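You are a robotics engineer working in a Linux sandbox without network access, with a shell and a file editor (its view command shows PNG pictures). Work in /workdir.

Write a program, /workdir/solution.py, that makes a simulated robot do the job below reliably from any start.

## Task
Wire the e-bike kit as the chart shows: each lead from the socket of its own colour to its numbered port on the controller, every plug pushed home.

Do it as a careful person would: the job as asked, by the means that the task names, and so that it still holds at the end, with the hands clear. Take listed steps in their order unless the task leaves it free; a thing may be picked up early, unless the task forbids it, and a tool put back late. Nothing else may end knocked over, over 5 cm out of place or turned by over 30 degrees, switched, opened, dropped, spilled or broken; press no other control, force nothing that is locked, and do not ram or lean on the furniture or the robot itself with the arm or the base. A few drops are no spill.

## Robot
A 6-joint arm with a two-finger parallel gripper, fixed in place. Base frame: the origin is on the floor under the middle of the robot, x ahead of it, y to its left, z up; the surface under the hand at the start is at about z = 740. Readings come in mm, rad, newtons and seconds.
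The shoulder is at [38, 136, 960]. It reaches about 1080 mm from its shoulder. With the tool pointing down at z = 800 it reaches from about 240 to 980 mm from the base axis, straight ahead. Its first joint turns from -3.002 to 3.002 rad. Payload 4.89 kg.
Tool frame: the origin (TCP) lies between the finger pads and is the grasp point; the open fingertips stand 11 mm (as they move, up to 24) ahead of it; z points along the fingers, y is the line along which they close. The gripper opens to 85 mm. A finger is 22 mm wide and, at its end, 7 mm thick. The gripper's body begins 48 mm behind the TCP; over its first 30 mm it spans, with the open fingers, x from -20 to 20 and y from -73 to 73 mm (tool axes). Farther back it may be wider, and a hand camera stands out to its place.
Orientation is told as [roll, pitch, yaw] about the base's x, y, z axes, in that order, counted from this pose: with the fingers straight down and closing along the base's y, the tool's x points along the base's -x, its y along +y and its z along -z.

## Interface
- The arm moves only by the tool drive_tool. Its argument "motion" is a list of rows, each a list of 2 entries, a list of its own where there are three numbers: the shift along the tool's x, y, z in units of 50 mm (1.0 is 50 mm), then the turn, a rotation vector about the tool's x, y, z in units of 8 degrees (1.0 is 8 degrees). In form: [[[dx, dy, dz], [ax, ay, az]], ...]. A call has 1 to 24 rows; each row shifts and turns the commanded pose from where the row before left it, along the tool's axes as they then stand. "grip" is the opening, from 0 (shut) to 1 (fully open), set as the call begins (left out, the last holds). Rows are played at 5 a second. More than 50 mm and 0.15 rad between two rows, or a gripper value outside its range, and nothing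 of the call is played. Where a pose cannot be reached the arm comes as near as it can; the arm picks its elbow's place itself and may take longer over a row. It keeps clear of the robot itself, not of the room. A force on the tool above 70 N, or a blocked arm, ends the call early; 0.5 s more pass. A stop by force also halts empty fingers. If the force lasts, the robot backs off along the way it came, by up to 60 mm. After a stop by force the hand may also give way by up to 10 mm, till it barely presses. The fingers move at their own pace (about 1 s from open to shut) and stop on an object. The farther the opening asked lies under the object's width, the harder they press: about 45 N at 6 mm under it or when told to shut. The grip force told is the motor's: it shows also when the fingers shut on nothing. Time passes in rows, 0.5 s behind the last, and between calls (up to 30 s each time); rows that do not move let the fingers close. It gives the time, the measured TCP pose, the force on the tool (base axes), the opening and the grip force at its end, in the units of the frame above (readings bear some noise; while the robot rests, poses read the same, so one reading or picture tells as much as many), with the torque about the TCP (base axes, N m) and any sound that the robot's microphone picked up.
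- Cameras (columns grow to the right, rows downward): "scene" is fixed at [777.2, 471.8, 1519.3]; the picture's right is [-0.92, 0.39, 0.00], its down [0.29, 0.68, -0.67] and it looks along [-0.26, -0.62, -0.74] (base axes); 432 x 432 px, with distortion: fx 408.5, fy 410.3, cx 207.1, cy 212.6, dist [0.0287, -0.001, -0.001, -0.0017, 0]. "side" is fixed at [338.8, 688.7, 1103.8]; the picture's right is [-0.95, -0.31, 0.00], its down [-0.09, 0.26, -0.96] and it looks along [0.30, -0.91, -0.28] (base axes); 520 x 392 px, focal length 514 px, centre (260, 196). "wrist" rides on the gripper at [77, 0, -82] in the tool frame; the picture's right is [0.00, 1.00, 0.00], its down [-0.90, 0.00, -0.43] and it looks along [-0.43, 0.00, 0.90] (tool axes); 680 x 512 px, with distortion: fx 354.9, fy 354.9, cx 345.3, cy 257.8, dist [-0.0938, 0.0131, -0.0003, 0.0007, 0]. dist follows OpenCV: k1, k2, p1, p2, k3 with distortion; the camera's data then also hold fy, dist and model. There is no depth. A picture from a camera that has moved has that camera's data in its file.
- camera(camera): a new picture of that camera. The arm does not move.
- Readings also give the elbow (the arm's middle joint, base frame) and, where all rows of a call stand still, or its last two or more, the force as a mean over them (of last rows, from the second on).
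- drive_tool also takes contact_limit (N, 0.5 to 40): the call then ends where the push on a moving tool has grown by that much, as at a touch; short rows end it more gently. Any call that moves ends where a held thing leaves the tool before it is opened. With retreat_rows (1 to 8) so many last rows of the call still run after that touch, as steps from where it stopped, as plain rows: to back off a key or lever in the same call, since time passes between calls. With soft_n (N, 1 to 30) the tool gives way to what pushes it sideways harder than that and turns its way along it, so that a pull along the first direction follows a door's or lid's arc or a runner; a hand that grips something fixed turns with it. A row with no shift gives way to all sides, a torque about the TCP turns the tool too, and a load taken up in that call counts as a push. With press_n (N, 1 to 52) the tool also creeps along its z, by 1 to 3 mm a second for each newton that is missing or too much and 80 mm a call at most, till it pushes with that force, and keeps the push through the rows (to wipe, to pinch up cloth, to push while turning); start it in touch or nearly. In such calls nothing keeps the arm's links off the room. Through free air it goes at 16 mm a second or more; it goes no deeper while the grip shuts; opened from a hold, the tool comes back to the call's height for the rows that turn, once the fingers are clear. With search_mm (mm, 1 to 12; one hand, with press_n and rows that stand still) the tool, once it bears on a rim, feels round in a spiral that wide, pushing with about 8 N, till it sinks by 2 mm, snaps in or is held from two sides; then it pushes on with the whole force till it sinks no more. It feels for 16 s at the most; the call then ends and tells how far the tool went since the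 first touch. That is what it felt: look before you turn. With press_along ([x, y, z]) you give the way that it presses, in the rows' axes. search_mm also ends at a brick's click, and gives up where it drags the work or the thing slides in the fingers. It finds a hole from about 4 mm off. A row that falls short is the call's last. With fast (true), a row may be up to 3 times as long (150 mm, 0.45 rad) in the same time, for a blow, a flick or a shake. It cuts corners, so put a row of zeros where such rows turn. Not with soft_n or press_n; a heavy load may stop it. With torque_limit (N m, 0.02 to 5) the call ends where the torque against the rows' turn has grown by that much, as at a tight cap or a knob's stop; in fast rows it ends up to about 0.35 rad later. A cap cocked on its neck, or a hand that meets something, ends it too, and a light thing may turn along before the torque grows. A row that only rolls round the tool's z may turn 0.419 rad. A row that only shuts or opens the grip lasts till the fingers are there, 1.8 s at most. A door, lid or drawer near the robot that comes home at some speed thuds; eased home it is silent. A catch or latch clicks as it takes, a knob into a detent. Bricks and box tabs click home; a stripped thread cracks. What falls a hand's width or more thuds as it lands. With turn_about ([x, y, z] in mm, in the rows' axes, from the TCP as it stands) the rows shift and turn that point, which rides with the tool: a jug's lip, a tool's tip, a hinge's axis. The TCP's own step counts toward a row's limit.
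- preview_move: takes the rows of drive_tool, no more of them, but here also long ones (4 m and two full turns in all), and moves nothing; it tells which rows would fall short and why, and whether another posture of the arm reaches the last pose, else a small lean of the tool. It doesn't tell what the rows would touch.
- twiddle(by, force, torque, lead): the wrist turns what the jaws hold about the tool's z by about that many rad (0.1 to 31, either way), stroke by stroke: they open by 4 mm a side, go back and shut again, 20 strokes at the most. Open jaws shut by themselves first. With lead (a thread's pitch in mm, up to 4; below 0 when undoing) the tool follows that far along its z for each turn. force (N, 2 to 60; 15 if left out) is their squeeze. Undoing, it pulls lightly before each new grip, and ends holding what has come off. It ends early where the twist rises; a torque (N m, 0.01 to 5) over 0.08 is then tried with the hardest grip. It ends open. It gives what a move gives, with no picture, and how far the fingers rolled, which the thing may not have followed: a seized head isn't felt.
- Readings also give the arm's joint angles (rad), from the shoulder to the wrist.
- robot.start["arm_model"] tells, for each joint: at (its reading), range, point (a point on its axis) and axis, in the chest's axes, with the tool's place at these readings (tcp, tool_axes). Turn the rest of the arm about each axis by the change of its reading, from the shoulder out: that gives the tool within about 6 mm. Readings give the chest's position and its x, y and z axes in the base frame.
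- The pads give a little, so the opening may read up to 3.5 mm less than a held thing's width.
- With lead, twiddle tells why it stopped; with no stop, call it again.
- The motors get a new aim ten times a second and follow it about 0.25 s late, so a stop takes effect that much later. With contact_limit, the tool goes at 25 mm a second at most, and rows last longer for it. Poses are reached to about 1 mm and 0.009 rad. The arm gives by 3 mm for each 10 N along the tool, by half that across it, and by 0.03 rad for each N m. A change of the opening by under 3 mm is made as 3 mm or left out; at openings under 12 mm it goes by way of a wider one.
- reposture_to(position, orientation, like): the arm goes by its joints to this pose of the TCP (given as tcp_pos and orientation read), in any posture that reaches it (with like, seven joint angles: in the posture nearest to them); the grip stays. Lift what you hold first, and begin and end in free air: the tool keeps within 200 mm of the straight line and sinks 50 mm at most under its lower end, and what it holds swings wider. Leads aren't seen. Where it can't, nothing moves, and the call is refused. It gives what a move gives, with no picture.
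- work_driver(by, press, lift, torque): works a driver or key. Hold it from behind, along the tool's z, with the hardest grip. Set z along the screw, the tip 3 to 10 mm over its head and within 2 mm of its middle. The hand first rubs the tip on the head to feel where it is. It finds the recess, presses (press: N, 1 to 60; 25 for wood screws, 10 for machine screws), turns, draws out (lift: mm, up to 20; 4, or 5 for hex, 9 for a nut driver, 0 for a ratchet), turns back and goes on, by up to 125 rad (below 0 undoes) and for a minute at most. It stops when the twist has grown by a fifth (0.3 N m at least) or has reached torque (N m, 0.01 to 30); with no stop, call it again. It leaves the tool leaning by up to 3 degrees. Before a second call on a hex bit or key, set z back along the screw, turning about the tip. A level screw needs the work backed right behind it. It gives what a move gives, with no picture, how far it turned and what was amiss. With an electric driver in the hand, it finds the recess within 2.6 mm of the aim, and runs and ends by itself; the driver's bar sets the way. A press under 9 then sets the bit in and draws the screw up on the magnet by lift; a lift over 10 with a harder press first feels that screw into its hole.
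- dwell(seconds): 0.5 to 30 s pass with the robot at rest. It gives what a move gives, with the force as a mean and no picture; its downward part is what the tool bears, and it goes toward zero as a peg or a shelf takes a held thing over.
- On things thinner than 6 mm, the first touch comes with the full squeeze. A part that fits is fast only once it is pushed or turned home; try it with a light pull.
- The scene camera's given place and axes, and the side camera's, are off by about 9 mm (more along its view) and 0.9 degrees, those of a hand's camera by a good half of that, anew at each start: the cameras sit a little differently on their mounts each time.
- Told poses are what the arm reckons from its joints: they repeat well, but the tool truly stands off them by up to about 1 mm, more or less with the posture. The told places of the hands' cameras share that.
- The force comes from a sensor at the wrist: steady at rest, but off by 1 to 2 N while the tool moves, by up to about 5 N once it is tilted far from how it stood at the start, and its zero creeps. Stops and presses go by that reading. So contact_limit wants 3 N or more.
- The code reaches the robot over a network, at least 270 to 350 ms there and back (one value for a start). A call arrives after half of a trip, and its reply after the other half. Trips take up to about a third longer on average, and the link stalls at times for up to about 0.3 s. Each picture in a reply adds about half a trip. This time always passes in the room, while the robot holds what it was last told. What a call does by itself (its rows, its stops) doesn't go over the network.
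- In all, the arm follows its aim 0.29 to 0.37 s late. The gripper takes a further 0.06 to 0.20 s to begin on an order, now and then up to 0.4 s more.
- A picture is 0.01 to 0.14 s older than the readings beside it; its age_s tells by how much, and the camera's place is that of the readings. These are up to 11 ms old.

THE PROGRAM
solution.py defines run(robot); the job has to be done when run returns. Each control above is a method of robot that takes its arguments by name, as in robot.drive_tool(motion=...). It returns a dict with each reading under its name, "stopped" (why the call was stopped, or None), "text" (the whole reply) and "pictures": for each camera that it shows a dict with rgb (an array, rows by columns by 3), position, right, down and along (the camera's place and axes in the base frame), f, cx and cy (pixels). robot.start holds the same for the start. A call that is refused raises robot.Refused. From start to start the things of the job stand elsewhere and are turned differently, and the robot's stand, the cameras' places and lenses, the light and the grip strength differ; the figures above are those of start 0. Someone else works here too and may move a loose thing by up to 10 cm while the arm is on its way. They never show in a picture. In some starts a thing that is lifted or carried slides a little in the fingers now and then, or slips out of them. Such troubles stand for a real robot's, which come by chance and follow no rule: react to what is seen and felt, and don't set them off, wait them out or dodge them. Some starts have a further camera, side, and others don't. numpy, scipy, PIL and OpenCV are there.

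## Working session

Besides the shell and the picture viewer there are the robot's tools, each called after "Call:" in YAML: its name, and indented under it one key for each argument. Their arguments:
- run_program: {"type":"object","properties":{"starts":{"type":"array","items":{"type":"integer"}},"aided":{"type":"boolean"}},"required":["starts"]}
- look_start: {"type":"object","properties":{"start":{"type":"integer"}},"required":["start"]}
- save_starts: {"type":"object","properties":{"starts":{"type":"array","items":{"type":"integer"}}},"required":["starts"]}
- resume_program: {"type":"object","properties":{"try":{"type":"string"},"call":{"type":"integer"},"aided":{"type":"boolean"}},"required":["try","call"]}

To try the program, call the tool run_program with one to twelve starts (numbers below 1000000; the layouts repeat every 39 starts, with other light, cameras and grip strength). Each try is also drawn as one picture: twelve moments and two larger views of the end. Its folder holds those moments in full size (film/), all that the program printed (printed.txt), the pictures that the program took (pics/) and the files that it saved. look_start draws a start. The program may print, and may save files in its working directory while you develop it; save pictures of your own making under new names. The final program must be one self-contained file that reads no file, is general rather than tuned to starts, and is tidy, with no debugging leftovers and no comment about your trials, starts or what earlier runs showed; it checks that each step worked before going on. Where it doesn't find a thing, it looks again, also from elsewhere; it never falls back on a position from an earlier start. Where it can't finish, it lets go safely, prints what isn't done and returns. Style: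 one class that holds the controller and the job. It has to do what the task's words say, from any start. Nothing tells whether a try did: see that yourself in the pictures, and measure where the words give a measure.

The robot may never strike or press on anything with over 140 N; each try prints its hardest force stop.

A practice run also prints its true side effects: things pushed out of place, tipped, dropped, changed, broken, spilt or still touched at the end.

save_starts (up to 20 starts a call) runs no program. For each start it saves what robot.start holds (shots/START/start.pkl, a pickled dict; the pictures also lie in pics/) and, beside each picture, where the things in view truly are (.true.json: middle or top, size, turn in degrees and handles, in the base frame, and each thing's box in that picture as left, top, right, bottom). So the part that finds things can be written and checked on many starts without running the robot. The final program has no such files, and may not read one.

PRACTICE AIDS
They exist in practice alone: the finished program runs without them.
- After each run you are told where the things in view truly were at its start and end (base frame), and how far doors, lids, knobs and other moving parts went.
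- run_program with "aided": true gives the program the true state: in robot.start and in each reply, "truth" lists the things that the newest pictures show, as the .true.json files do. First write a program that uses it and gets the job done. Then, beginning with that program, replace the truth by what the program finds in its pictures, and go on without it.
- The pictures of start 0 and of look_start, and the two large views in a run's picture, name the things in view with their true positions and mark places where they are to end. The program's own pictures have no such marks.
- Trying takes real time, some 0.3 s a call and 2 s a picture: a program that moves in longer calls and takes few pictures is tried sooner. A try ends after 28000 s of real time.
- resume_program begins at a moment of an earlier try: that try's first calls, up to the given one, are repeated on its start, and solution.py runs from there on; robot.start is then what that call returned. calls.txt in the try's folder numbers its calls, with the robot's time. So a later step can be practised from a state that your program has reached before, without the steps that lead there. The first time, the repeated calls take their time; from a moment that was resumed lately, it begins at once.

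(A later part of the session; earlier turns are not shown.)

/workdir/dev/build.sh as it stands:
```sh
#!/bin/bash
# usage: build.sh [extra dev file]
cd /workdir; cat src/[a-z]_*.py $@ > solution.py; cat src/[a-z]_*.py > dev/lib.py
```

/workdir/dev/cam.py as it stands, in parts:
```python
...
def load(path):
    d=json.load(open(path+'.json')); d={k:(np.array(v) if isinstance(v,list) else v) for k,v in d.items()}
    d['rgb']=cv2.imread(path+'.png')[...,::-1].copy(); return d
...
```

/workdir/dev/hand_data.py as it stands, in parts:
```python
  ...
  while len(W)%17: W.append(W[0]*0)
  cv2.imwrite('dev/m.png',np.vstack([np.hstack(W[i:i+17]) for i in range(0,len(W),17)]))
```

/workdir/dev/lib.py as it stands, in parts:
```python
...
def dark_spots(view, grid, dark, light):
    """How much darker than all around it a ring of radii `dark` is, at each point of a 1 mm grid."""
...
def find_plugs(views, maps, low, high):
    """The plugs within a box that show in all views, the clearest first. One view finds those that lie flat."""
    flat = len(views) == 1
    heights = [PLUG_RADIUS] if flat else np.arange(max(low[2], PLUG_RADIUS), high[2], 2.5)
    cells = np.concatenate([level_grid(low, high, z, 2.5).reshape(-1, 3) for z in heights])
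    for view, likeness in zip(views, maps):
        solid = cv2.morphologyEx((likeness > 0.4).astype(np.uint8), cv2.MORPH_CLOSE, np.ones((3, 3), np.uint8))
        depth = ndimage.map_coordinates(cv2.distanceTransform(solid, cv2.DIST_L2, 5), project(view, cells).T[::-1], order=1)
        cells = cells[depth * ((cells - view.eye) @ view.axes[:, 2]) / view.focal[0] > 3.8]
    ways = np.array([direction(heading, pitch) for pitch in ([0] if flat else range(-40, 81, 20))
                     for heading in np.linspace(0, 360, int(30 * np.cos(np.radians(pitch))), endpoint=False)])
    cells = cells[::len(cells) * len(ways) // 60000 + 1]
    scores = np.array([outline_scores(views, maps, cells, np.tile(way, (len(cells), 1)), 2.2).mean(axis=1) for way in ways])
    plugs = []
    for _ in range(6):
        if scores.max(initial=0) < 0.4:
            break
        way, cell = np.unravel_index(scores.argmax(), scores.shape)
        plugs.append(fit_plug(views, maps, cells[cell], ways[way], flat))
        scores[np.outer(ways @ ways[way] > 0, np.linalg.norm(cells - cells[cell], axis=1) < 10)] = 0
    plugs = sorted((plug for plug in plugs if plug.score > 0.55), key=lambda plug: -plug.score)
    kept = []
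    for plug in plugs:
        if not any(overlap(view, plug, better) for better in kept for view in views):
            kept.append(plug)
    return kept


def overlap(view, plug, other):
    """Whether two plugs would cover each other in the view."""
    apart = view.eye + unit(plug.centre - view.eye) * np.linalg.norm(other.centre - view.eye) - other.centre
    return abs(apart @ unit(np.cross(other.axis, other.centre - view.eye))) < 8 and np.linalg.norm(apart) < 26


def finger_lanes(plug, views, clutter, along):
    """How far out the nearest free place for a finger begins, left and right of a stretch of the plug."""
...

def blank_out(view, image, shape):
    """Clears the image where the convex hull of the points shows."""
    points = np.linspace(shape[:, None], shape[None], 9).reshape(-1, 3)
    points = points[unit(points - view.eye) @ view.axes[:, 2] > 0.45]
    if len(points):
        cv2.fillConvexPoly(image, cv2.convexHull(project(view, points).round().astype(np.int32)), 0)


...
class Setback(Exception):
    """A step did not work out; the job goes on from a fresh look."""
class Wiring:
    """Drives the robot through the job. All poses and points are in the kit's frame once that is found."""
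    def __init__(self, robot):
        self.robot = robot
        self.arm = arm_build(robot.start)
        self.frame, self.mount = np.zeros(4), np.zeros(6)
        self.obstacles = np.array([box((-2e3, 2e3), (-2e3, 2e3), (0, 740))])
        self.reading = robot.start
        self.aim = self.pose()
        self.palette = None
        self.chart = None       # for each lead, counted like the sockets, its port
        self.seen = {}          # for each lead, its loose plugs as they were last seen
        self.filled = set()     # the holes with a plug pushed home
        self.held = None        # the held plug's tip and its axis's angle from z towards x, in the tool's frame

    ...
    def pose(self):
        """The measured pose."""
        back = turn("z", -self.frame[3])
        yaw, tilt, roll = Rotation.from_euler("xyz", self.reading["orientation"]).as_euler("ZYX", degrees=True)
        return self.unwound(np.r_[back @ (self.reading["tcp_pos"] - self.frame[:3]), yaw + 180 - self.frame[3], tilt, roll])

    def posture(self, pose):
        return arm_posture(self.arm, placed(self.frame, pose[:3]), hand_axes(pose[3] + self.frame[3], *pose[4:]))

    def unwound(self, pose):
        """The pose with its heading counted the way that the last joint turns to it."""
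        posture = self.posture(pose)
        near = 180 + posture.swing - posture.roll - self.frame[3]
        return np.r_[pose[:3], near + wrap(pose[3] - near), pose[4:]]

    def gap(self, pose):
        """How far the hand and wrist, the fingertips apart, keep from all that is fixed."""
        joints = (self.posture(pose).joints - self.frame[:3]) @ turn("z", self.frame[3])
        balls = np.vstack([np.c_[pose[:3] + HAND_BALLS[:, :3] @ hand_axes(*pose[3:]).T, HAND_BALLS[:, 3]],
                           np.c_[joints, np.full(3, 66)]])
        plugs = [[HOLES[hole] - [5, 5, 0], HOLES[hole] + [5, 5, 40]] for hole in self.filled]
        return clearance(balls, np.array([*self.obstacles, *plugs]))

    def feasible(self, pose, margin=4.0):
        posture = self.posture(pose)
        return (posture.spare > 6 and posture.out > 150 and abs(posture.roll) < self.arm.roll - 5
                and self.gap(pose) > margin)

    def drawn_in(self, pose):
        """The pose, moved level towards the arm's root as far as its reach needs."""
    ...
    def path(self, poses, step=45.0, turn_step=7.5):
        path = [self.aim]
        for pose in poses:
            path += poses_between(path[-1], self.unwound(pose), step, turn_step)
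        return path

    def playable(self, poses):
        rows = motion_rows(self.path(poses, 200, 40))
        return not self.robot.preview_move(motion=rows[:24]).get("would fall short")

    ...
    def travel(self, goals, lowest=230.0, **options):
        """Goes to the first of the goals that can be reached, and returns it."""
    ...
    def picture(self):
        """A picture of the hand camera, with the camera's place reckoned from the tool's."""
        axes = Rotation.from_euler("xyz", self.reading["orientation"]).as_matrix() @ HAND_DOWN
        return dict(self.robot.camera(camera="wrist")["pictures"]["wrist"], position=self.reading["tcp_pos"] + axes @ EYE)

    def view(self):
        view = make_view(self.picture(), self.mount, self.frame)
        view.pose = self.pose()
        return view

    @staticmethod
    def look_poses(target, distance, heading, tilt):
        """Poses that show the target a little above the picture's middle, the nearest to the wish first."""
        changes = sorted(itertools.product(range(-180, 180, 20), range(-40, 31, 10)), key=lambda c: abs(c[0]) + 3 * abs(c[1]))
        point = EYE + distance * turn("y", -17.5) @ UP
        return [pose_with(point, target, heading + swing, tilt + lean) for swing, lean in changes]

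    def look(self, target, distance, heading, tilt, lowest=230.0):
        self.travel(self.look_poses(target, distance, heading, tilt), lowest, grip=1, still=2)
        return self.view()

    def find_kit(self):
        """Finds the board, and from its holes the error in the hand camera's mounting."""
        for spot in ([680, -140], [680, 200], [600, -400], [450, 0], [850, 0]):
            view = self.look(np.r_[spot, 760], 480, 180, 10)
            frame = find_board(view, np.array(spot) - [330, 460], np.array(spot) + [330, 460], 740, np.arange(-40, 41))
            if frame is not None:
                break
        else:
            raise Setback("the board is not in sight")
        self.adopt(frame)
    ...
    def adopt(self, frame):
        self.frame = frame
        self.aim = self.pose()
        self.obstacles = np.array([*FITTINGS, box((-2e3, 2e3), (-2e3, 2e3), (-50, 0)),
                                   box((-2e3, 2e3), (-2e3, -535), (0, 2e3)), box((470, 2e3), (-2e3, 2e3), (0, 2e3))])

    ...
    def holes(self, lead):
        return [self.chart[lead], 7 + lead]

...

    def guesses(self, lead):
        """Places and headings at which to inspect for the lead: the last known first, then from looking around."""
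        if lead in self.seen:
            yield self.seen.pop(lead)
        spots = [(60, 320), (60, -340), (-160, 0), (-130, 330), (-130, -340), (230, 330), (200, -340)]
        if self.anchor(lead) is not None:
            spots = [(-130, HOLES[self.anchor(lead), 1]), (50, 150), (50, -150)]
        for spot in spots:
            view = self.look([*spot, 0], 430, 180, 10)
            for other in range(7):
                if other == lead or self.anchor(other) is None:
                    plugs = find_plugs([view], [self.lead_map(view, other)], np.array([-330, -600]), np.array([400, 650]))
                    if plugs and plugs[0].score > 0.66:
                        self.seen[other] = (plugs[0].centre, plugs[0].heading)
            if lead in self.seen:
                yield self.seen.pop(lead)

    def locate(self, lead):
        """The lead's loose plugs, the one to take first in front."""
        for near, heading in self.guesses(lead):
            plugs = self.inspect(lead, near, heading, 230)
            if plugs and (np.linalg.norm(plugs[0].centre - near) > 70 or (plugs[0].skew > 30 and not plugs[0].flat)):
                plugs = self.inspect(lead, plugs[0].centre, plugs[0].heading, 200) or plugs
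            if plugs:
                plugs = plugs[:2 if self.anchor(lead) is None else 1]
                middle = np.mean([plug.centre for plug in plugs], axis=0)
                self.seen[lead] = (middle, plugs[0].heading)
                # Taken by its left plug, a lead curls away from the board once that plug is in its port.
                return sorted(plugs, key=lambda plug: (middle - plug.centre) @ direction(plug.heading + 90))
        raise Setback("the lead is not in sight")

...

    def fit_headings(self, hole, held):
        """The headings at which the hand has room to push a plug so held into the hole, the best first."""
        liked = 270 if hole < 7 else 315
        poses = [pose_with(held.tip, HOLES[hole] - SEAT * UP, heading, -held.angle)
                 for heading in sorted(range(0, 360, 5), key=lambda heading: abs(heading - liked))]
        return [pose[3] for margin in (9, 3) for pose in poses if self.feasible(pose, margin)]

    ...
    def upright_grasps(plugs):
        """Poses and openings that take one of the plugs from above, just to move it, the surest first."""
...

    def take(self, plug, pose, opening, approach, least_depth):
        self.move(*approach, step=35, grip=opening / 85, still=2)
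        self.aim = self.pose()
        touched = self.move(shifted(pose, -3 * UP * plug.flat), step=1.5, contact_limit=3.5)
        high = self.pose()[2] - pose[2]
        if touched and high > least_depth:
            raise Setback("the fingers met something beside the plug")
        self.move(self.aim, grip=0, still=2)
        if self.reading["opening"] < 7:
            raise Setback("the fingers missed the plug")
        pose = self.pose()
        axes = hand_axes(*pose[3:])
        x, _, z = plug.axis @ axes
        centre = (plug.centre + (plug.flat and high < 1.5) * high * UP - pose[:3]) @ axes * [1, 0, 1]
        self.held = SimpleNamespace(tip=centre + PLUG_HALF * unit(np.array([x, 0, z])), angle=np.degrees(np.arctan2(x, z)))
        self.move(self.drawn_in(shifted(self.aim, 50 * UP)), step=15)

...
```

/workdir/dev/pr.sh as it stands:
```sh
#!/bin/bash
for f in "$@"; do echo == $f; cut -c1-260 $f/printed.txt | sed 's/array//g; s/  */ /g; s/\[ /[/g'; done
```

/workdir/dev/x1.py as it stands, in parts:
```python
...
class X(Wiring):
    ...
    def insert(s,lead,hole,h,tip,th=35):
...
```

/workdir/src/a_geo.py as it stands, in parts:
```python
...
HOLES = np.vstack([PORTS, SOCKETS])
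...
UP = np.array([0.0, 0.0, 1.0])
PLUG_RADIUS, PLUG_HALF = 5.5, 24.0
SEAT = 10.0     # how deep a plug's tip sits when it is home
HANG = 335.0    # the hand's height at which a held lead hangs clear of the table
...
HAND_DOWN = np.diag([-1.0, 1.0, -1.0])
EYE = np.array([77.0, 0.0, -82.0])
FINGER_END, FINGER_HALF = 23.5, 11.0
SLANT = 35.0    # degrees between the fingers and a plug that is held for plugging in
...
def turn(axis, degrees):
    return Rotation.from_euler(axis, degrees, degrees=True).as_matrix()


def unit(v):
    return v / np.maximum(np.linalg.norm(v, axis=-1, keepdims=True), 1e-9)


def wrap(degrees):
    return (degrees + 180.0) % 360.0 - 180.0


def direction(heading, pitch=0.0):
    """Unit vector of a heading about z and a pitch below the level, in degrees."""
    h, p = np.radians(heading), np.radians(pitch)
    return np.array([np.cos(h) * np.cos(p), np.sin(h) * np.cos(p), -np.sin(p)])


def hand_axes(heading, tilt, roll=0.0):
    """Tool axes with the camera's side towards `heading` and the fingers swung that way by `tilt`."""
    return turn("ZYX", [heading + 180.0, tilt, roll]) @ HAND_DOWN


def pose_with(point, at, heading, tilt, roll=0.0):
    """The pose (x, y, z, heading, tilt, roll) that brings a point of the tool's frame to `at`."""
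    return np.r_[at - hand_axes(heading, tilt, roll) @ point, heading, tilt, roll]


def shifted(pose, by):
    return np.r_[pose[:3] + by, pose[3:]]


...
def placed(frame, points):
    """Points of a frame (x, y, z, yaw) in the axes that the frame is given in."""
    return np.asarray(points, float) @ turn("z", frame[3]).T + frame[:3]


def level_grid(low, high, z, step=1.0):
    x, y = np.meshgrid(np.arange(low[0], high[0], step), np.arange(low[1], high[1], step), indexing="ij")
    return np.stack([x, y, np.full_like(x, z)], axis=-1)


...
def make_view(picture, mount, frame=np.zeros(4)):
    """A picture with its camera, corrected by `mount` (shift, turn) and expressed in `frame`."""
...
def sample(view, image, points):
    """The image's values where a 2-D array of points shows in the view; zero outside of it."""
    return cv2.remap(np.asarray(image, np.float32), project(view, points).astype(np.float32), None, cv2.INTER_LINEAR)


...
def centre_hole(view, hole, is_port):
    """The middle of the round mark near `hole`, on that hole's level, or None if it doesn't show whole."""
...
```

```bash
cd /workdir && dev/pr.sh runs/010_start13 | grep -A1 "\] yellow" | cut -c1-170 | head -20; grep -c . runs/010_start13/calls.txt; sed -n 1,12p runs/010_start13/calls.txt | cut -c1-200
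```

```text
[876 p60] yellow [114.4 265.6 5.5] h-95 p0 s0.98 [8. 8.] [154. 262. 5.5] h-96 p0 s0.97 [8. 8.] []
[876 p60] take [114.7 268.6 23.5 -95.4 0. 0. ] 19.0
--
[914 p62] yellow [-130.8 -35.9 5.5] h-88 p0 s0.98 [8. 8.] [-58.6 -26.7 5.5] h-77 p0 s0.94 [8. 8.] []
[914 p62] take [-130.9 -32.9 23.5 -88.3 0. 0. ] 19.0
--
[943 p64] yellow [-130.9 -36.2 5.5] h-88 p0 s0.97 [8. 8.] [-58.5 -27.2 5.5] h-77 p0 s0.96 [8. 8.] []
[943 p64] take [-131. -33.2 23.5 -87.9 0. 0. ] 19.0
--
[971 p66] yellow [-130.5 -37.2 5.5] h-88 p0 s0.98 [8. 8.] [-58.6 -27.1 5.5] h-77 p0 s0.96 [8. 8.] []
[971 p66] take [-130.6 -34.2 23.5 -88.4 0. 0. ] 19.0
--
[999 p68] yellow [-131. -36. 5.5] h-88 p0 s0.98 [8. 8.] [-58.8 -26.9 5.5] h-78 p0 s0.96 [8. 8.] []
[999 p68] take [-131.1 -33. 23.5 -87.7 0. 0. ] 19.0
--
[1028 p70] yellow [-130.6 -36.9 5.5] h-88 p0 s0.98 [8. 8.] [-58.7 -27.1 5.5] h-76 p0 s0.95 [8. 8.] []
[1028 p70] take [-130.7 -34. 23.5 -88.2 0. 0. ] 19.0
--
[1055 p72] yellow [-129.8 -36.1 5.5] h-88 p0 s0.98 [8. 8.] [-58.5 -27. 5.5] h-76 p0 s0.94 [8. 8.] []
[1055 p72] take [-129.9 -33.1 23.5 -88. 0. 0. ] 19.0
1169
1 0.2 s preview_move
2 4.4 s drive_tool
3 4.8 s camera
4 5.9 s preview_move
5 8.9 s drive_tool
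6 9.2 s camera
7 10.1 s preview_move
8 12.8 s drive_tool
9 13.1 s camera
10 13.9 s preview_move
11 18.5 s drive_tool
12 18.9 s camera
```

```bash
cd /workdir && python3 - <<'E'
import re
s=open('src/d_job.py').read()
def rep(a,b):
    global s
    assert s.count(a)==1,a
    s=s.replace(a,b)
def between(a,b,new):
    global s
    i=s.index(a); j=s.index(b,i) if b else len(s)
    s=s[:i]+new+s[j:]
rep('''        self.filled = set() ''','''        self.curl = {}          # for each lead, 1 if it bends to the left of the plug taken first, else -1
        self.spoilt = []        # the poses of grasps that did not work
        self.filled = set() ''')
between('''        for plug in plugs:
            plug.lanes =''','    def guesses','''        for plug in plugs:
            plug.skew = abs(wrap(2 * (plug.heading - first[3]))) / 2
            plug.flat = plug.centre[2] < 8.5 and abs(plug.pitch) < 6
            if plug.flat:
                plug.centre[2], plug.pitch, plug.axis = PLUG_RADIUS, 0.0, direction(plug.heading)
            clutter = maps.max(axis=1) * plug.flat
            plug.lanes = {back: finger_lanes(plug, views, clutter, (-back - 11, -back + 11)) for back in (3, -9, 12)}
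            plug.curl = curl_side(plug, [other for other in plugs[:2] if other is not plug], views, maps[:, lead])
        return plugs

''')
rep('''                # Taken by its left plug, a lead curls away from the board once that plug is in its port.
                return sorted(plugs, key=lambda plug: (middle - plug.centre) @ direction(plug.heading + 90))
''','''                return sorted(plugs, key=lambda plug: -plug.curl)
''')
between('    def fit_headings','    @staticmethod\n    def upright','''    @staticmethod
    def slanted_grasps(plugs):
        """Poses and openings that take one of the plugs from behind, so that the hand can push it into a hole."""
        for spin, slant, plug in itertools.product((0, -25, 25, -50, 50, -90, 90), (SLANT, SLANT + 8), plugs):
            if plug.lanes[3].max() < 10 and abs(spin) <= 1.3 * max(plug.pitch, 0):
                swing = Rotation.from_rotvec(spin * plug.axis, degrees=True).as_matrix()
                up = swing @ direction(plug.heading, plug.pitch - 90)
                spot = plug.centre - 3 * plug.axis
                depth = min(9.0, spot[2] / max(up[2], 0.1))
                angles = hand_angles(swing @ hand_axes(plug.heading, 90 - slant - plug.pitch))
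                yield plug, pose_with([-FINGER_HALF, 0, FINGER_END], spot - depth * up, *angles), 19.0

''')
rep('''        yaw, tilt, roll = Rotation.from_euler("xyz", self.reading["orientation"]).as_euler("ZYX", degrees=True)
        return self.unwound(np.r_[back @ (self.reading["tcp_pos"] - self.frame[:3]), yaw + 180 - self.frame[3], tilt, roll])
''','''        return self.unwound(np.r_[back @ (self.reading["tcp_pos"] - self.frame[:3]), hand_angles(back @ self.told_axes())])

    def told_axes(self):
        return Rotation.from_euler("xyz", self.reading["orientation"]).as_matrix() @ HAND_DOWN
''')
rep('''        axes = Rotation.from_euler("xyz", self.reading["orientation"]).as_matrix() @ HAND_DOWN
        return dict(self.robot.camera(camera="wrist")["pictures"]["wrist"], position=self.reading["tcp_pos"] + axes @ EYE)
''','''        position = self.reading["tcp_pos"] + self.told_axes() @ EYE
        return dict(self.robot.camera(camera="wrist")["pictures"]["wrist"], position=position)
''')
between('    def take(',None,'''    def take(self, grasps, tolerance):
        """Lifts a plug by the first of the grasps that the hand can get to, and returns it; None if there is none."""
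        fresh = (grasp for grasp in grasps if self.feasible(grasp[1])
                 and not any(np.abs(wrap(grasp[1] - spoilt)).max() < 4 for spoilt in self.spoilt))
        for plug, grasp, opening in itertools.islice(fresh, 12):
            approach = self.approach(grasp)
            if approach:
                break
        else:
            return None
        self.spoilt.append(grasp)
        self.move(*approach, step=35, grip=opening / 85, still=2)
        self.aim = self.pose()
        touched = self.move(shifted(grasp, -3 * UP * plug.flat), step=1.5, contact_limit=3.5)
        high = self.pose()[2] - grasp[2]
        if touched and high > (tolerance if plug.flat else 5.5):
            raise Setback("the fingers met something beside the plug")
        self.move(self.aim, grip=0, still=2)
        if self.reading["opening"] < 7:
            raise Setback("the fingers missed the plug")
        pose = self.pose()
        axes = hand_axes(*pose[3:])
        x, _, z = plug.axis @ axes
        centre = (plug.centre + (plug.flat and high < 1.5) * high * UP - pose[:3]) @ axes * [1, 0, 1]
        self.held = SimpleNamespace(tip=centre + PLUG_HALF * unit(np.array([x, 0, z])), angle=np.degrees(np.arctan2(x, z)))
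        self.move(self.drawn_in(shifted(self.aim, 50 * UP)), step=15)
        self.spoilt.pop()
        return plug

    def holding_pose(self, tip, heading, pitch):
        """The pose that brings the held plug's tip to a place, with the plug at that heading and pitch."""
        side = np.sign(self.held.angle)
        return pose_with(self.held.tip, tip, heading + 90 - 90 * side, side * (90 - pitch) - self.held.angle)

    def hoist(self, x, y, heading):
        """Lifts the whole lead off the table and carries it round the board to a place in front of it."""
        start = self.aim
        top = self.drawn_in(np.r_[start[:2], HANG, start[3], 10, 0])
        poses = [top, self.unwound(np.r_[x, y, HANG, heading, 10, 0])]
        if start[0] > -100:
            poses.insert(1, np.r_[-130, np.sign(start[1]) * max(abs(top[1]), 270), HANG, (top[3] + poses[1][3]) / 2, 10, 0])
        if not self.playable(poses):
            raise Setback("no way leads round the board")
        self.move(*poses, step=30, still=3)

    def landing(self, lead):
        """Where the loose plug of a lead with one end plugged in comes to rest."""
        x, y, _ = HOLES[self.anchor(lead)]
        return np.array([x / 2 - 165, y - 85 * self.curl[lead], 12])

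    def lay_down(self, lead):
        """Puts the held plug on the table in front of the board, where it can be taken afresh."""
        curl = self.curl[lead]
        if self.anchor(lead) is None:
            others = [place for other, (place, _) in self.seen.items() if other != lead and self.anchor(other) is None]
            spots = [np.array([x, y, PLUG_RADIUS]) for y in (-40, -110, 30) for x in (-130, -190)]
            middle = max(spots, key=lambda spot: min([160] + [np.linalg.norm(spot - place) for place in others]))
            heading, pitch = 180 - 90 * curl, 0
            centre = middle + 65 * direction(heading)
            pose = self.holding_pose(centre + PLUG_HALF * direction(heading), heading, pitch)
            self.hoist(*(centre - 16 * direction(heading))[:2], pose[3])
            self.move(shifted(pose, 25 * UP), step=25)
        else:
            centre, heading, pitch = self.landing(lead), 180, 20
            pose = self.holding_pose(centre + PLUG_HALF * direction(heading, pitch), heading, pitch)
            self.travel([shifted(pose, 25 * UP)], 230 if self.aim[0] > -60 else 0, step=25)
        self.move(pose, step=3, contact_limit=4)
        self.seen[lead] = (centre, heading)
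        self.let_go()

    def let_go(self):
        """Opens the fingers a little and draws them back, and sideways too if they catch on something."""
        self.held = None
        self.move(self.aim, grip=min(self.reading["opening"] + 9, 85) / 85, still=1)
        self.move(self.drawn_in(shifted(self.aim, -70 * hand_axes(*self.aim[3:])[:, 2])), step=5, contact_limit=5)

    # ------------------------------------------------------------ plugging in

    def carry(self, lead, hole):
        """Brings the held plug to just above the hole, with the hand leaning to where there is room."""
        curl, anchor = self.curl[lead], self.anchor(lead)
        liked = 180 - 25 * curl if hole < 7 else 260
        headings = [heading for margin in (6, 2) for heading in sorted(range(0, 360, 5), key=lambda h: abs(h - liked))
                    if self.feasible(self.holding_pose(HOLES[hole] - SEAT * UP, heading, 90), margin)]
        if anchor is None:
            # Set upright at this heading, the plug makes its lead fall away from the board.
            x, y, across = -190, HOLES[hole, 1] - 10 * curl, 180 - 90 * curl
            self.hoist(x, y, across)
        for heading in headings[:12]:
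            goal = self.holding_pose(HOLES[hole] + 8 * UP, heading, 90)
            if anchor is None:
                upright = self.holding_pose(HOLES[hole] + [-85, 0, 30], across, 90)
                poses = [np.r_[x, y, 275, across, 20, 0], np.r_[(upright[:2] + [x, y]) / 2, 175, across, 5, 0],
                         upright, shifted(goal, [-45, 0, 8])]
            else:
                poses = [np.r_[(self.aim[0] + HOLES[anchor, 0]) / 2, HOLES[anchor, 1], 240, self.aim[3], 40, 0],
                         np.r_[40, (HOLES[anchor, 1] + goal[1]) / 2, 260, heading, 25, 0],
                         shifted(goal, 110 * UP + 30 * direction(heading)), shifted(goal, 35 * UP)]
            poses += [shifted(goal, 8 * UP), goal]
            if self.playable(poses):
                self.move(*poses, step=20, still=2)
                return heading
        raise Setback("no way leads to the hole")

    def plug_in(self, hole, heading):
        """Pushes the held plug home. It can have shifted only between the pads, so misses are made up that way."""
        rim = self.holding_pose(HOLES[hole], heading, 90)
        for offset in (0, -2.5, 2.5, -5, 5):
            spot = shifted(rim, offset * direction(heading))
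            self.aim = self.pose()
            self.move(np.r_[self.aim[:2], spot[2] + 7, spot[3:]], shifted(spot, 6 * UP), step=5, still=2)
            self.aim = self.pose()
            for force in (20, 26):
                self.move(shifted(spot, -30 * UP), step=1.6, contact_limit=force)
                depth = spot[2] - self.pose()[2]
                if "snap" in self.reading["text"]:
                    self.filled.add(hole)
                    return
                if depth < 3:
                    break
        raise Setback("the plug did not go in")

    def check(self):
        """Looks the board over, and strikes off the holes that show empty."""
        for y, heading in ((70, 130), (-70, 230)):
            view = self.look([50, y, 40], 340, heading, 15, lowest=270)
            self.filled -= {hole for hole in self.filled if centre_hole(view, HOLES[hole], False) is not None}

    # ------------------------------------------------------------ the job

    def advance(self, lead):
        """Plugs in one end of the lead, or moves that end to where it can be taken for that."""
        hole = next(hole for hole in self.holes(lead) if hole not in self.filled)
        plugs = self.locate(lead)
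        ready = self.take(self.slanted_grasps(plugs), tolerance=2)
        plug = ready or self.take(self.upright_grasps(plugs), tolerance=6)
        if not plug:
            raise Setback("the plug is out of reach")
        if self.anchor(lead) is None:
            self.curl[lead] = plug.curl
        if ready:
            self.plug_in(hole, self.carry(lead, hole))
            self.seen[lead] = (self.landing(lead), 180)
            self.let_go()
        else:
            self.lay_down(lead)

    def recover(self, lead):
        """Frees the hand after a setback."""
        if self.held and self.reading["opening"] > 7:
            self.attempt(self.move, self.drawn_in(shifted(self.aim, 40 * UP)), step=10)
            if self.attempt(self.lay_down, lead):
                return
        self.attempt(self.let_go)

    def attempt(self, step, *arguments, **options):
        """Whether the step went through."""
        try:
            step(*arguments, **options)
        except (Setback, self.robot.Refused) as setback:
            print(f"Setback: {setback}.")
            return False
        return True

    def unfinished(self):
        return [lead for lead in range(7) if not self.filled.issuperset(self.holes(lead))]

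    def wire(self, lead):
        for _ in range(7):
            if lead in self.unfinished() and not self.attempt(self.advance, lead):
                self.recover(lead)

    def work(self):
        """Wires the leads in the order of their sockets, so that the hand can always lean over empty ones."""
        if not self.attempt(lambda: self.learn_chart(self.find_kit())):
            print("Not done: no lead is wired.")
            return
        for _ in range(3):
            for lead in self.unfinished():
                self.wire(lead)
            if self.attempt(self.check) and not self.unfinished():
                print("All seven leads are wired.")
                return
        for lead in self.unfinished():
            print(f"Not done: the lead to port {self.chart[lead] + 1}.")


def run(robot):
    Wiring(robot).work()
''')
rep("        self.curl = {}          #","        self.curl = [1] * 7     #")
open('src/d_job.py','w').write(s)

s=open('src/a_geo.py').read()
rep('''def pose_with(''','''def hand_angles(axes):
    """The heading, tilt and roll of tool axes."""
    return Rotation.from_matrix(axes @ HAND_DOWN).as_euler("ZYX", degrees=True) + [180, 0, 0]


def pose_with(''')
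open('src/a_geo.py','w').write(s)
s=open('src/b_see.py').read()
rep('''def blank_out(''','''def curl_side(plug, partners, views, maps):
    """1 if the rest of the lead lies to the plug's left, else -1."""
    left = direction(plug.heading + 90)
    if partners:
        return 1 if (partners[0].centre - plug.centre) @ left > 0 else -1
    grid = level_grid((-150, -90), (30, 90), 3 - plug.centre[2])
    cover = np.min([sample(view, image, placed(np.r_[plug.centre, plug.heading], grid)) for view, image in zip(views, maps)], axis=0)
    return 1 if (cover * np.clip(grid[..., 1], -20, 20)).sum() > 0 else -1


def blank_out(''')
open('src/b_see.py','w').write(s)
E
cat > dev/x2.py <<'E'

import pickle,time,traceback,sys
N='red green purple blue white yellow orange'.split()
class X(Wiring):
    def __init__(s,r): super().__init__(r); s.log=[]; s.tag=''; s.lead=0; s.rounds=0
    def picture(s):
        p=super().picture(); s.log.append(dict(pic=p,tag=s.tag,pose=s.pose(),frame=s.frame,mount=s.mount,pal=s.palette,held=s.held,filled=set(s.filled),truth=s.reading.get('truth'))); return p
    def tr(s,lead): return [(np.round((t['centre']-s.frame[:3])@turn('z',s.frame[3])).astype(int).tolist(),t['tilt']) for t in s.reading.get('truth',[]) if t['name']==N[lead]+' plug'] or ''
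    def say(s,*a): print(f"[{s.reading['time']:.0f} p{len(s.log)}]",*a)
    def learn_chart(s,v): super().learn_chart(v); s.say(s.frame,s.mount[:3],s.chart)
    def inspect(s,lead,*a):
        s.lead=lead; s.tag=f'insp {lead}'; P=super().inspect(lead,*a); s.tag='look'
        s.say(N[lead],*[f"{p.centre} h{p.heading:.0f} p{p.pitch:.0f} s{p.score:.2f} c{p.curl} {p.lanes[3]}" for p in P],s.tr(lead)); return P
    def move(s,*p,**o):
        try: r=super().move(*p,**o)
        except Setback: s.say('  stop',s.pose(),'aim',p[-1],s.reading['opening'],s.reading['wrist_force']); raise
        c=o.get('contact_limit',0)
        if c>=15: s.say('  push',c,r,'depth %.1f'%(p[-1][2]+30-s.pose()[2]),(s.pose()-p[-1])[:2],s.reading['wrist_force'],'snap' in s.reading['text'],s.tr(s.lead))
        elif c==5 and r: s.say('  CAUGHT',s.pose(),s.reading['wrist_force'])
        if 'thud' in s.reading['text']: s.say('  THUD')
        return r
    def take(s,g,tolerance):
        p=super().take(g,tolerance)
        if p: s.say('held',s.aim,s.held.tip,round(s.held.angle,1),s.reading['opening'],'c',p.curl)
        return p
    def lay_down(s,lead): s.say('lay'); super().lay_down(lead)
    def plug_in(s,hole,h):
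        s.tag=f'over {s.lead} {hole}'; s.picture(); s.tag='look'
        s.say('over',hole,h,s.tr(s.lead)); super().plug_in(hole,h)
    def recover(s,lead):
        s.tag='setback'; s.picture(); s.tag='look'; s.say('recover',s.pose(),s.reading['opening']); super().recover(lead)
    def advance(s,lead):
        if s.reading['time']>LIMIT: raise KeyError('time')
        super().advance(lead)
    def check(s):
        s.tag='check'; super().check(); s.say('check',len(s.filled)); s.tag='look'
LIMIT=1150
def run(robot):
    np.set_printoptions(precision=1,suppress=True,linewidth=250)
    s=X(robot)
    try: s.work()
    except Exception: traceback.print_exc(limit=-3,file=sys.stdout)
    s.say('END',len(s.filled)); pickle.dump(s.log,open('log.pkl','wb')); print(' '*3000)
E
dev/build.sh dev/x2.py; cat > dev/t_empty.py <<'E'
import sys,glob; sys.path.insert(0,'dev')
from lib import *
import pickle
for f in sorted(glob.glob(sys.argv[1]+'/log.pkl')):
    L=pickle.load(open(f,'rb'))
    for i,e in enumerate(L):
        if 0<i<6 or e['tag'][:4] in('done','chec'):
            v=make_view(e['pic'],L[-1]['mount'],L[-1]['frame']); print(f[9:-8],i,e['tag'],''.join('.' if centre_hole(v,h,False) is None else 'O' for h in HOLES),end=' | ')
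    print()
E
python3 dev/t_empty.py 'runs/010*'
```

```text
start0 1  ..OOOOOOOOOOOO | start0 2  OOOOOOOOOOOOOO | start0 3  O..OOOO.OOOOOO | start0 4  OOOOOOO.OOOOOO | start0 5  .OOOOOOOOOOOO. | start0 14 done 1 .......O.O.O.. | start0 21 done 3 .........O..O. | start0 30 done 0 .........O.O.. | start0 37 done 5 .........O.... | start0 46 done 2 ....O......... | start0 55 done 6 ....O......... | start0 62 done 4 .............. | 
start13 1  ........OO.OO. | start13 2  OOOOOOOOOOOOOO | start13 3  ...O....OOOOOO | start13 4  OOO.O...OOOOO. | start13 5  ........OOOOO. | start13 26 done 1 .............. | start13 46 done 3 .............. | start13 57 done 0 .............. | start13 76 done 5 .............. | start13 102 done 2 .............. | start13 122 done 6 .............. | start13 144 done 4 .............. | 
start2 1  ........OO..O. | start2 2  OOOOOOOOOOOOOO | start2 3  ...O....OOOOOO | start2 4  OOOOOO..OOOOOO | start2 5  ...OOO..OOOOO. | start2 14 done 1 .............. | start2 24 done 3 .............. | start2 35 done 0 .............. | start2 42 done 5 .............. | start2 51 done 2 .............. | start2 71 done 6 .............. | start2 78 done 4 ........O..... | 
start22 1  ..OOOOOOOOOOOO | start22 2  OOOOOOOOOOOOOO | start22 3  O..OOOO.OOOOOO | start22 4  OOOOOOO..OOOOO | start22 5  .OOOOOOOOOOOO. | start22 16 done 1 ......OO.OOOOO | start22 30 done 3 ....OO.O...OOO | start22 39 done 0 ....OO.....OOO | start22 46 done 5 .............O | start22 55 done 2 ...........O.O | start22 64 done 6 ...........O.. | start22 85 done 4 .............. | 
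```

```bash
cd /workdir && cat > dev/t_empty.py <<'E'
import sys,glob; sys.path.insert(0,'dev')
from lib import *
import pickle
W=[]
for f in sorted(glob.glob(sys.argv[1]+'/log.pkl')):
    L=pickle.load(open(f,'rb'))
    for i,e in enumerate(L):
        if i in(1,) or e['tag'] in('done 4','done 0','check'):
            v=make_view(e['pic'],L[-1]['mount'],L[-1]['frame']); row=[]
            for h in HOLES:
                d=dark_spots(v,level_grid(h[:2]-8,h[:2]+9,h[2]),(0,2),(4,5))[7:10,7:10].max()
                im=np.ascontiguousarray(sample(v,v.rgb,level_grid(h[:2]-12,h[:2]+12,h[2],.3))[...,::-1].astype(np.uint8)); cv2.putText(im,'%.2f'%d,(2,12),0,.45,(255,255,0)); row.append(im)
            W.append(np.hstack(row))
cv2.imwrite('dev/m.png',np.vstack(W))
E
python3 dev/t_empty.py 'runs/010*'
```

```text
(no output)
```

View /workdir/dev/m.png

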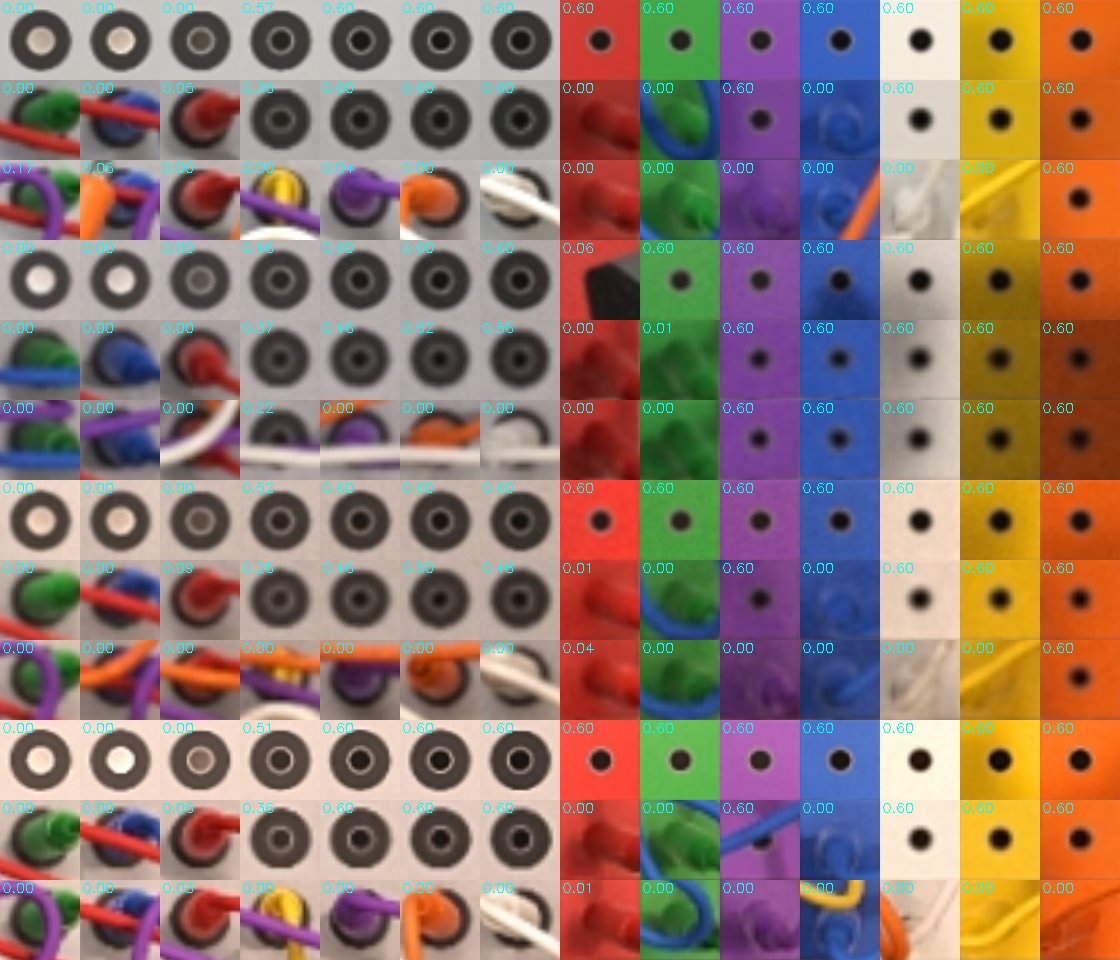

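```bash
cd /workdir && cat > dev/ed.py <<'E'
class Ed:
    def __init__(s,f): s.f='/workdir/src/'+f+'.py' if '/' not in f else f; s.s=open(s.f).read()
    def rep(s,a,b):
        assert s.s.count(a)==1,(s.s.count(a),a)
        s.s=s.s.replace(a,b); open(s.f,'w').write(s.s)
    def between(s,a,b,new):
        i=s.s.index(a); j=s.s.index(b,i) if b else len(s.s)
        s.s=s.s[:i]+new+s.s[j:]; open(s.f,'w').write(s.s)
E
python3 - <<'E'
import sys; sys.path.insert(0,'dev')
from ed import Ed
Ed('a_geo').rep('''def calibrate(''','''def shows_empty(view, hole):
    return dark_spots(view, level_grid(hole - 8, hole + 9, hole[2]), (0, 2), (4, 5))[7:10, 7:10].max() > 0.36


def calibrate(''')
Ed('d_job').between('        for y, heading in ((70, 130)','    # ------------------------------------------------------------ the job','''        for y in (-90, 0, 90):
            view = self.look([50, y, 40], 330, 180, 10, lowest=260)
            self.filled -= {hole for hole in self.filled if shows_empty(view, HOLES[hole])}

''')
E
dev/build.sh dev/x2.py
cat > dev/fake.py <<'E'
import sys; sys.path.insert(0,'dev')
from lib import *
import pickle,json
np.set_printoptions(precision=0,suppress=True,linewidth=200)
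F=pickle.load(open('dev/frames.pkl','rb'))
class Fake(Wiring):
    def __init__(s,n):
        super().__init__(SimpleNamespace(start=pickle.load(open(f'shots/{n}/start.pkl','rb')),Refused=KeyError)); s.adopt(F[n]); s.chart=[2,0,4,1,6,3,5]; s.reset()
    def reset(s): s.worst=np.array([999.]*4)
    def stats(s,p):
        q=s.posture(p); return np.array([s.gap(p),q.spare,q.out,s.arm.roll-abs(q.roll)])
    def playable(s,poses): return all(s.stats(p)[1:].min()>0 for p in s.path(poses))
    def move(s,*poses,**o):
        for p in s.path(poses,10): s.worst=np.minimum(s.worst,s.stats(p)); s.aim=p
E
cat > dev/t_path.py <<'E'
from fake import *
for n in (0,16,38,13,30,5):
    w=Fake(n); print(n,w.frame)
    for lead in range(7):
        o=[]
        for curl in (1,-1):
            w.curl[lead]=curl; w.filled-=set(w.holes(lead))
            w.held=SimpleNamespace(tip=np.array([9,0,42.5]),angle=35); w.aim=np.array([-130,0,73,180-90*curl,55,0.])
            for hole in w.holes(lead):
                w.reset(); h=w.carry(lead,hole); o+=[h,w.worst]; w.filled.add(hole); w.aim=np.r_[w.landing(lead)+[10,0,68],180,35,0]
        print(' ',lead,*o)
E
python3 dev/t_path.py
```

```text
0 [ 532 -190  740    0]
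  0 155 [ 44. 348. 185. 110.] 260 [ 44. 273. 410.  55.] 205 [ 44. 395. 159.  25.] 260 [ 44. 273. 357.  55.]
  1 155 [ 44. 348. 172.  98.] 260 [ 44. 280. 384.  51.] 205 [ 23. 395. 150.  30.] 260 [ 44. 280. 353.  51.]
  2 155 [ 23. 348. 211. 120.] 260 [ 44. 254. 421.  47.] 205 [ 44. 355. 183.  22.] 260 [ 44. 254. 370.  47.]
  3 170 [ 12. 348. 169. 104.] 260 [ 44. 225. 396.  43.] 190 [ 12. 395. 152.  27.] 260 [ 44. 225. 354.  43.]
  4 155 [ 23. 328. 244. 128.] 260 [ 44. 194. 442.  40.] 205 [ 44. 309. 219.  19.] 260 [ 44. 194. 392.  40.]
  5 170 [ 12. 348. 192. 115.] 260 [ 44. 161. 425.  37.] 190 [ 12. 377. 170.  23.] 260 [ 44. 161. 363.  37.]
  6 170 [ 12. 344. 223. 124.] 260 [ 45. 125. 455.  35.] 190 [ 12. 332. 200.  20.] 260 [ 45. 125. 380.  35.]
16 [ 514 -136  740    0]
  0 155 [ 44. 376. 152. 101.] 260 [ 44. 298. 370.  60.] 205 [ 44. 415. 130.  27.] 260 [ 44. 298. 334.  60.]
  1 155 [ 44. 376. 146.  88.] 260 [ 44. 300. 349.  54.] 205 [ 23. 415. 128.  33.] 260 [ 44. 300. 337.  54.]
  2 155 [ 23. 376. 169. 113.] 260 [ 44. 287. 395.  50.] 205 [ 44. 405. 143.  23.] 260 [ 44. 287. 340.  50.]
  3 170 [ 12. 376. 136.  95.] 260 [ 44. 269. 358.  46.] 190 [ 12. 415. 128.  30.] 260 [ 44. 269. 334.  46.]
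  4 155 [ 23. 362. 198. 123.] 260 [ 44. 240. 409.  42.] 205 [ 44. 360. 171.  19.] 260 [ 44. 240. 355.  42.]
  5 170 [ 12. 376. 152. 107.] 260 [ 44. 208. 383.  39.] 190 [ 12. 415. 134.  25.] 260 [ 44. 208. 336.  39.]
  6 170 [ 12. 376. 178. 118.] 260 [ 45. 174. 414.  36.] 190 [ 12. 383. 155.  21.] 260 [ 45. 174. 346.  36.]
38 [574   6 740   0]
  0 155 [ 44. 371. 196.  76.] 260 [ 44. 235. 398.  79.] 205 [ 44. 379. 208.  47.] 260 [ 44. 235. 413.  79.]
  1 155 [ 44. 371. 196.  66.] 260 [ 44. 224. 397.  73.] 205 [ 23. 379. 212.  55.] 260 [ 44. 224. 433.  73.]
  2 155 [ 23. 371. 206.  86.] 260 [ 44. 245. 407.  67.] 205 [ 44. 379. 196.  40.] 260 [ 44. 245. 401.  67.]
  3 170 [ 12. 371. 196.  71.] 260 [ 44. 235. 397.  62.] 190 [ 12. 379. 202.  51.] 260 [ 44. 235. 422.  62.]
  4 155 [ 23. 371. 218.  96.] 260 [ 44. 245. 424.  57.] 205 [ 44. 379. 196.  34.] 260 [ 44. 245. 397.  57.]
  5 170 [ 12. 371. 199.  81.] 260 [ 44. 239. 402.  53.] 190 [ 12. 379. 199.  43.] 260 [ 44. 239. 406.  53.]
  6 170 [ 12. 371. 204.  91.] 260 [ 45. 214. 415.  49.] 190 [ 12. 379. 195.  37.] 260 [ 45. 214. 398.  49.]
13 [ 742 -140  740    0]
  0 155 [ 44. 226. 397.  95.] 260 [ 44.  88. 595.  70.] 205 [ 44. 253. 374.  44.] 260 [ 44.  88. 570.  70.]
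  1 155 [ 44. 226. 383.  88.] 260 [ 44.  90. 581.  66.] 205 [ 23. 253. 374.  49.] 260 [ 44.  90. 571.  66.]
  2 155 [ 23. 226. 407. 103.] 260 [ 44.  78. 615.  62.] 205 [ 44. 225. 381.  39.] 260 [ 44.  78. 575.  62.]
  3 170 [ 12. 226. 385.  91.] 260 [ 44.  77. 587.  58.] 190 [ 12. 253. 374.  46.] 260 [ 44.  77. 570.  58.]
  4 155 [ 23. 226. 424. 110.] 260 [ 44.  54. 638.  55.] 205 [ 44. 190. 396.  35.] 260 [ 44.  54. 585.  55.]
  5 170 [ 12. 226. 394.  99.] 260 [ 44.  29. 605.  52.] 190 [ 12. 240. 377.  41.] 260 [ 44.  29. 572.  52.]
  6 170 [ 12. 226. 409. 106.] 260 [ 45.   1. 627.  49.] 190 [ 12. 208. 388.  37.] 260 [ 45.   1. 579.  49.]
30 [736 -48 740  -2]
  0 155 [ 44. 252. 371.  82.] 260 [ 44.  91. 569.  80.] 205 [ 44. 262. 372.  53.] 260 [ 44.  91. 572.  80.]
  1 155 [ 44. 252. 369.  74.] 260 [ 44.  84. 565.  75.] 205 [ 23. 262. 384.  60.] 260 [ 44.  84. 584.  75.]
  2 155 [ 23. 252. 381.  89.] 260 [ 44.  94. 579.  71.] 205 [ 44. 262. 369.  48.] 260 [ 44.  94. 566.  71.]
  3 170 [ 12. 252. 369.  78.] 260 [ 44.  90. 566.  66.] 190 [ 12. 262. 375.  57.] 260 [ 44.  90. 577.  66.]
  4 155 [ 23. 252. 394.  97.] 260 [ 44.  91. 594.  62.] 205 [ 44. 254. 370.  43.] 260 [ 44.  91. 566.  62.]
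  5 170 [ 12. 252. 375.  85.] 260 [ 44.  86. 573.  59.] 190 [ 12. 262. 369.  50.] 260 [ 44.  86. 568.  59.]
  6 170 [ 12. 252. 381.  93.] 260 [ 45.  63. 586.  55.] 190 [ 12. 262. 369.  45.] 260 [ 45.  63. 565.  55.]
5 [ 628 -236  740    0]
  0 155 [ 44. 273. 300. 111.] 260 [ 44. 176. 513.  57.] 205 [ 44. 298. 273.  30.] 260 [ 44. 176. 464.  57.]
  1 155 [ 44. 273. 283. 102.] 260 [ 44. 179. 494.  53.] 205 [ 23. 320. 258.  34.] 260 [ 44. 179. 455.  53.]
  2 155 [ 23. 273. 326. 119.] 260 [ 44. 153. 526.  50.] 205 [ 44. 257. 297.  26.] 260 [ 44. 153. 480.  50.]
  3 170 [ 12. 273. 285. 107.] 260 [ 44. 125. 506.  46.] 190 [ 12. 318. 264.  32.] 260 [ 44. 125. 458.  46.]
  4 155 [ 23. 256. 357. 126.] 260 [ 44.  95. 550.  43.] 205 [ 44. 213. 330.  23.] 260 [ 44.  95. 502.  43.]
  5 170 [ 12. 273. 308. 115.] 260 [ 44.  63. 535.  41.] 190 [ 12. 278. 284.  28.] 260 [ 44.  63. 471.  41.]
  6 170 [ 12. 273. 337. 122.] 260 [ 45.  29. 563.  38.] 190 [ 12. 235. 313.  25.] 260 [ 45.  29. 490.  38.]
```

```bash
cd /workdir && python3 - <<'E'
import sys; sys.path.insert(0,'dev')
from ed import Ed
e=Ed('d_job')
e.rep("liked = 180 - 25 * curl","liked = 180 - 10 * curl")
e.rep("            poses += [shifted(goal, 8 * UP), goal]\n","            poses = [self.drawn_in(pose) for pose in poses] + [shifted(goal, 8 * UP), goal]\n")
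E
dev/build.sh dev/x2.py; python3 dev/rod4.py "[(1,90,170,-190,-10,-85,0,(260,)),(1,90,170,-170,-10,-85,0,(260,))]"
```

```text
(1, 90, 170, -190, -10, -85, 0) [-175.  -81.    9.  177.   17.] [-175.  -81.    9.  177.   17.] [-175.  -81.    9.  177.   17.] [-175.  -81.    9.  177.   17.]
(1, 90, 170, -170, -10, -85, 0) [-163.  -82.    9.  176.   17.] [-163.  -82.    9.  176.   17.] [-163.  -82.    9.  176.   17.] [-163.  -82.    9.  176.   17.]
```

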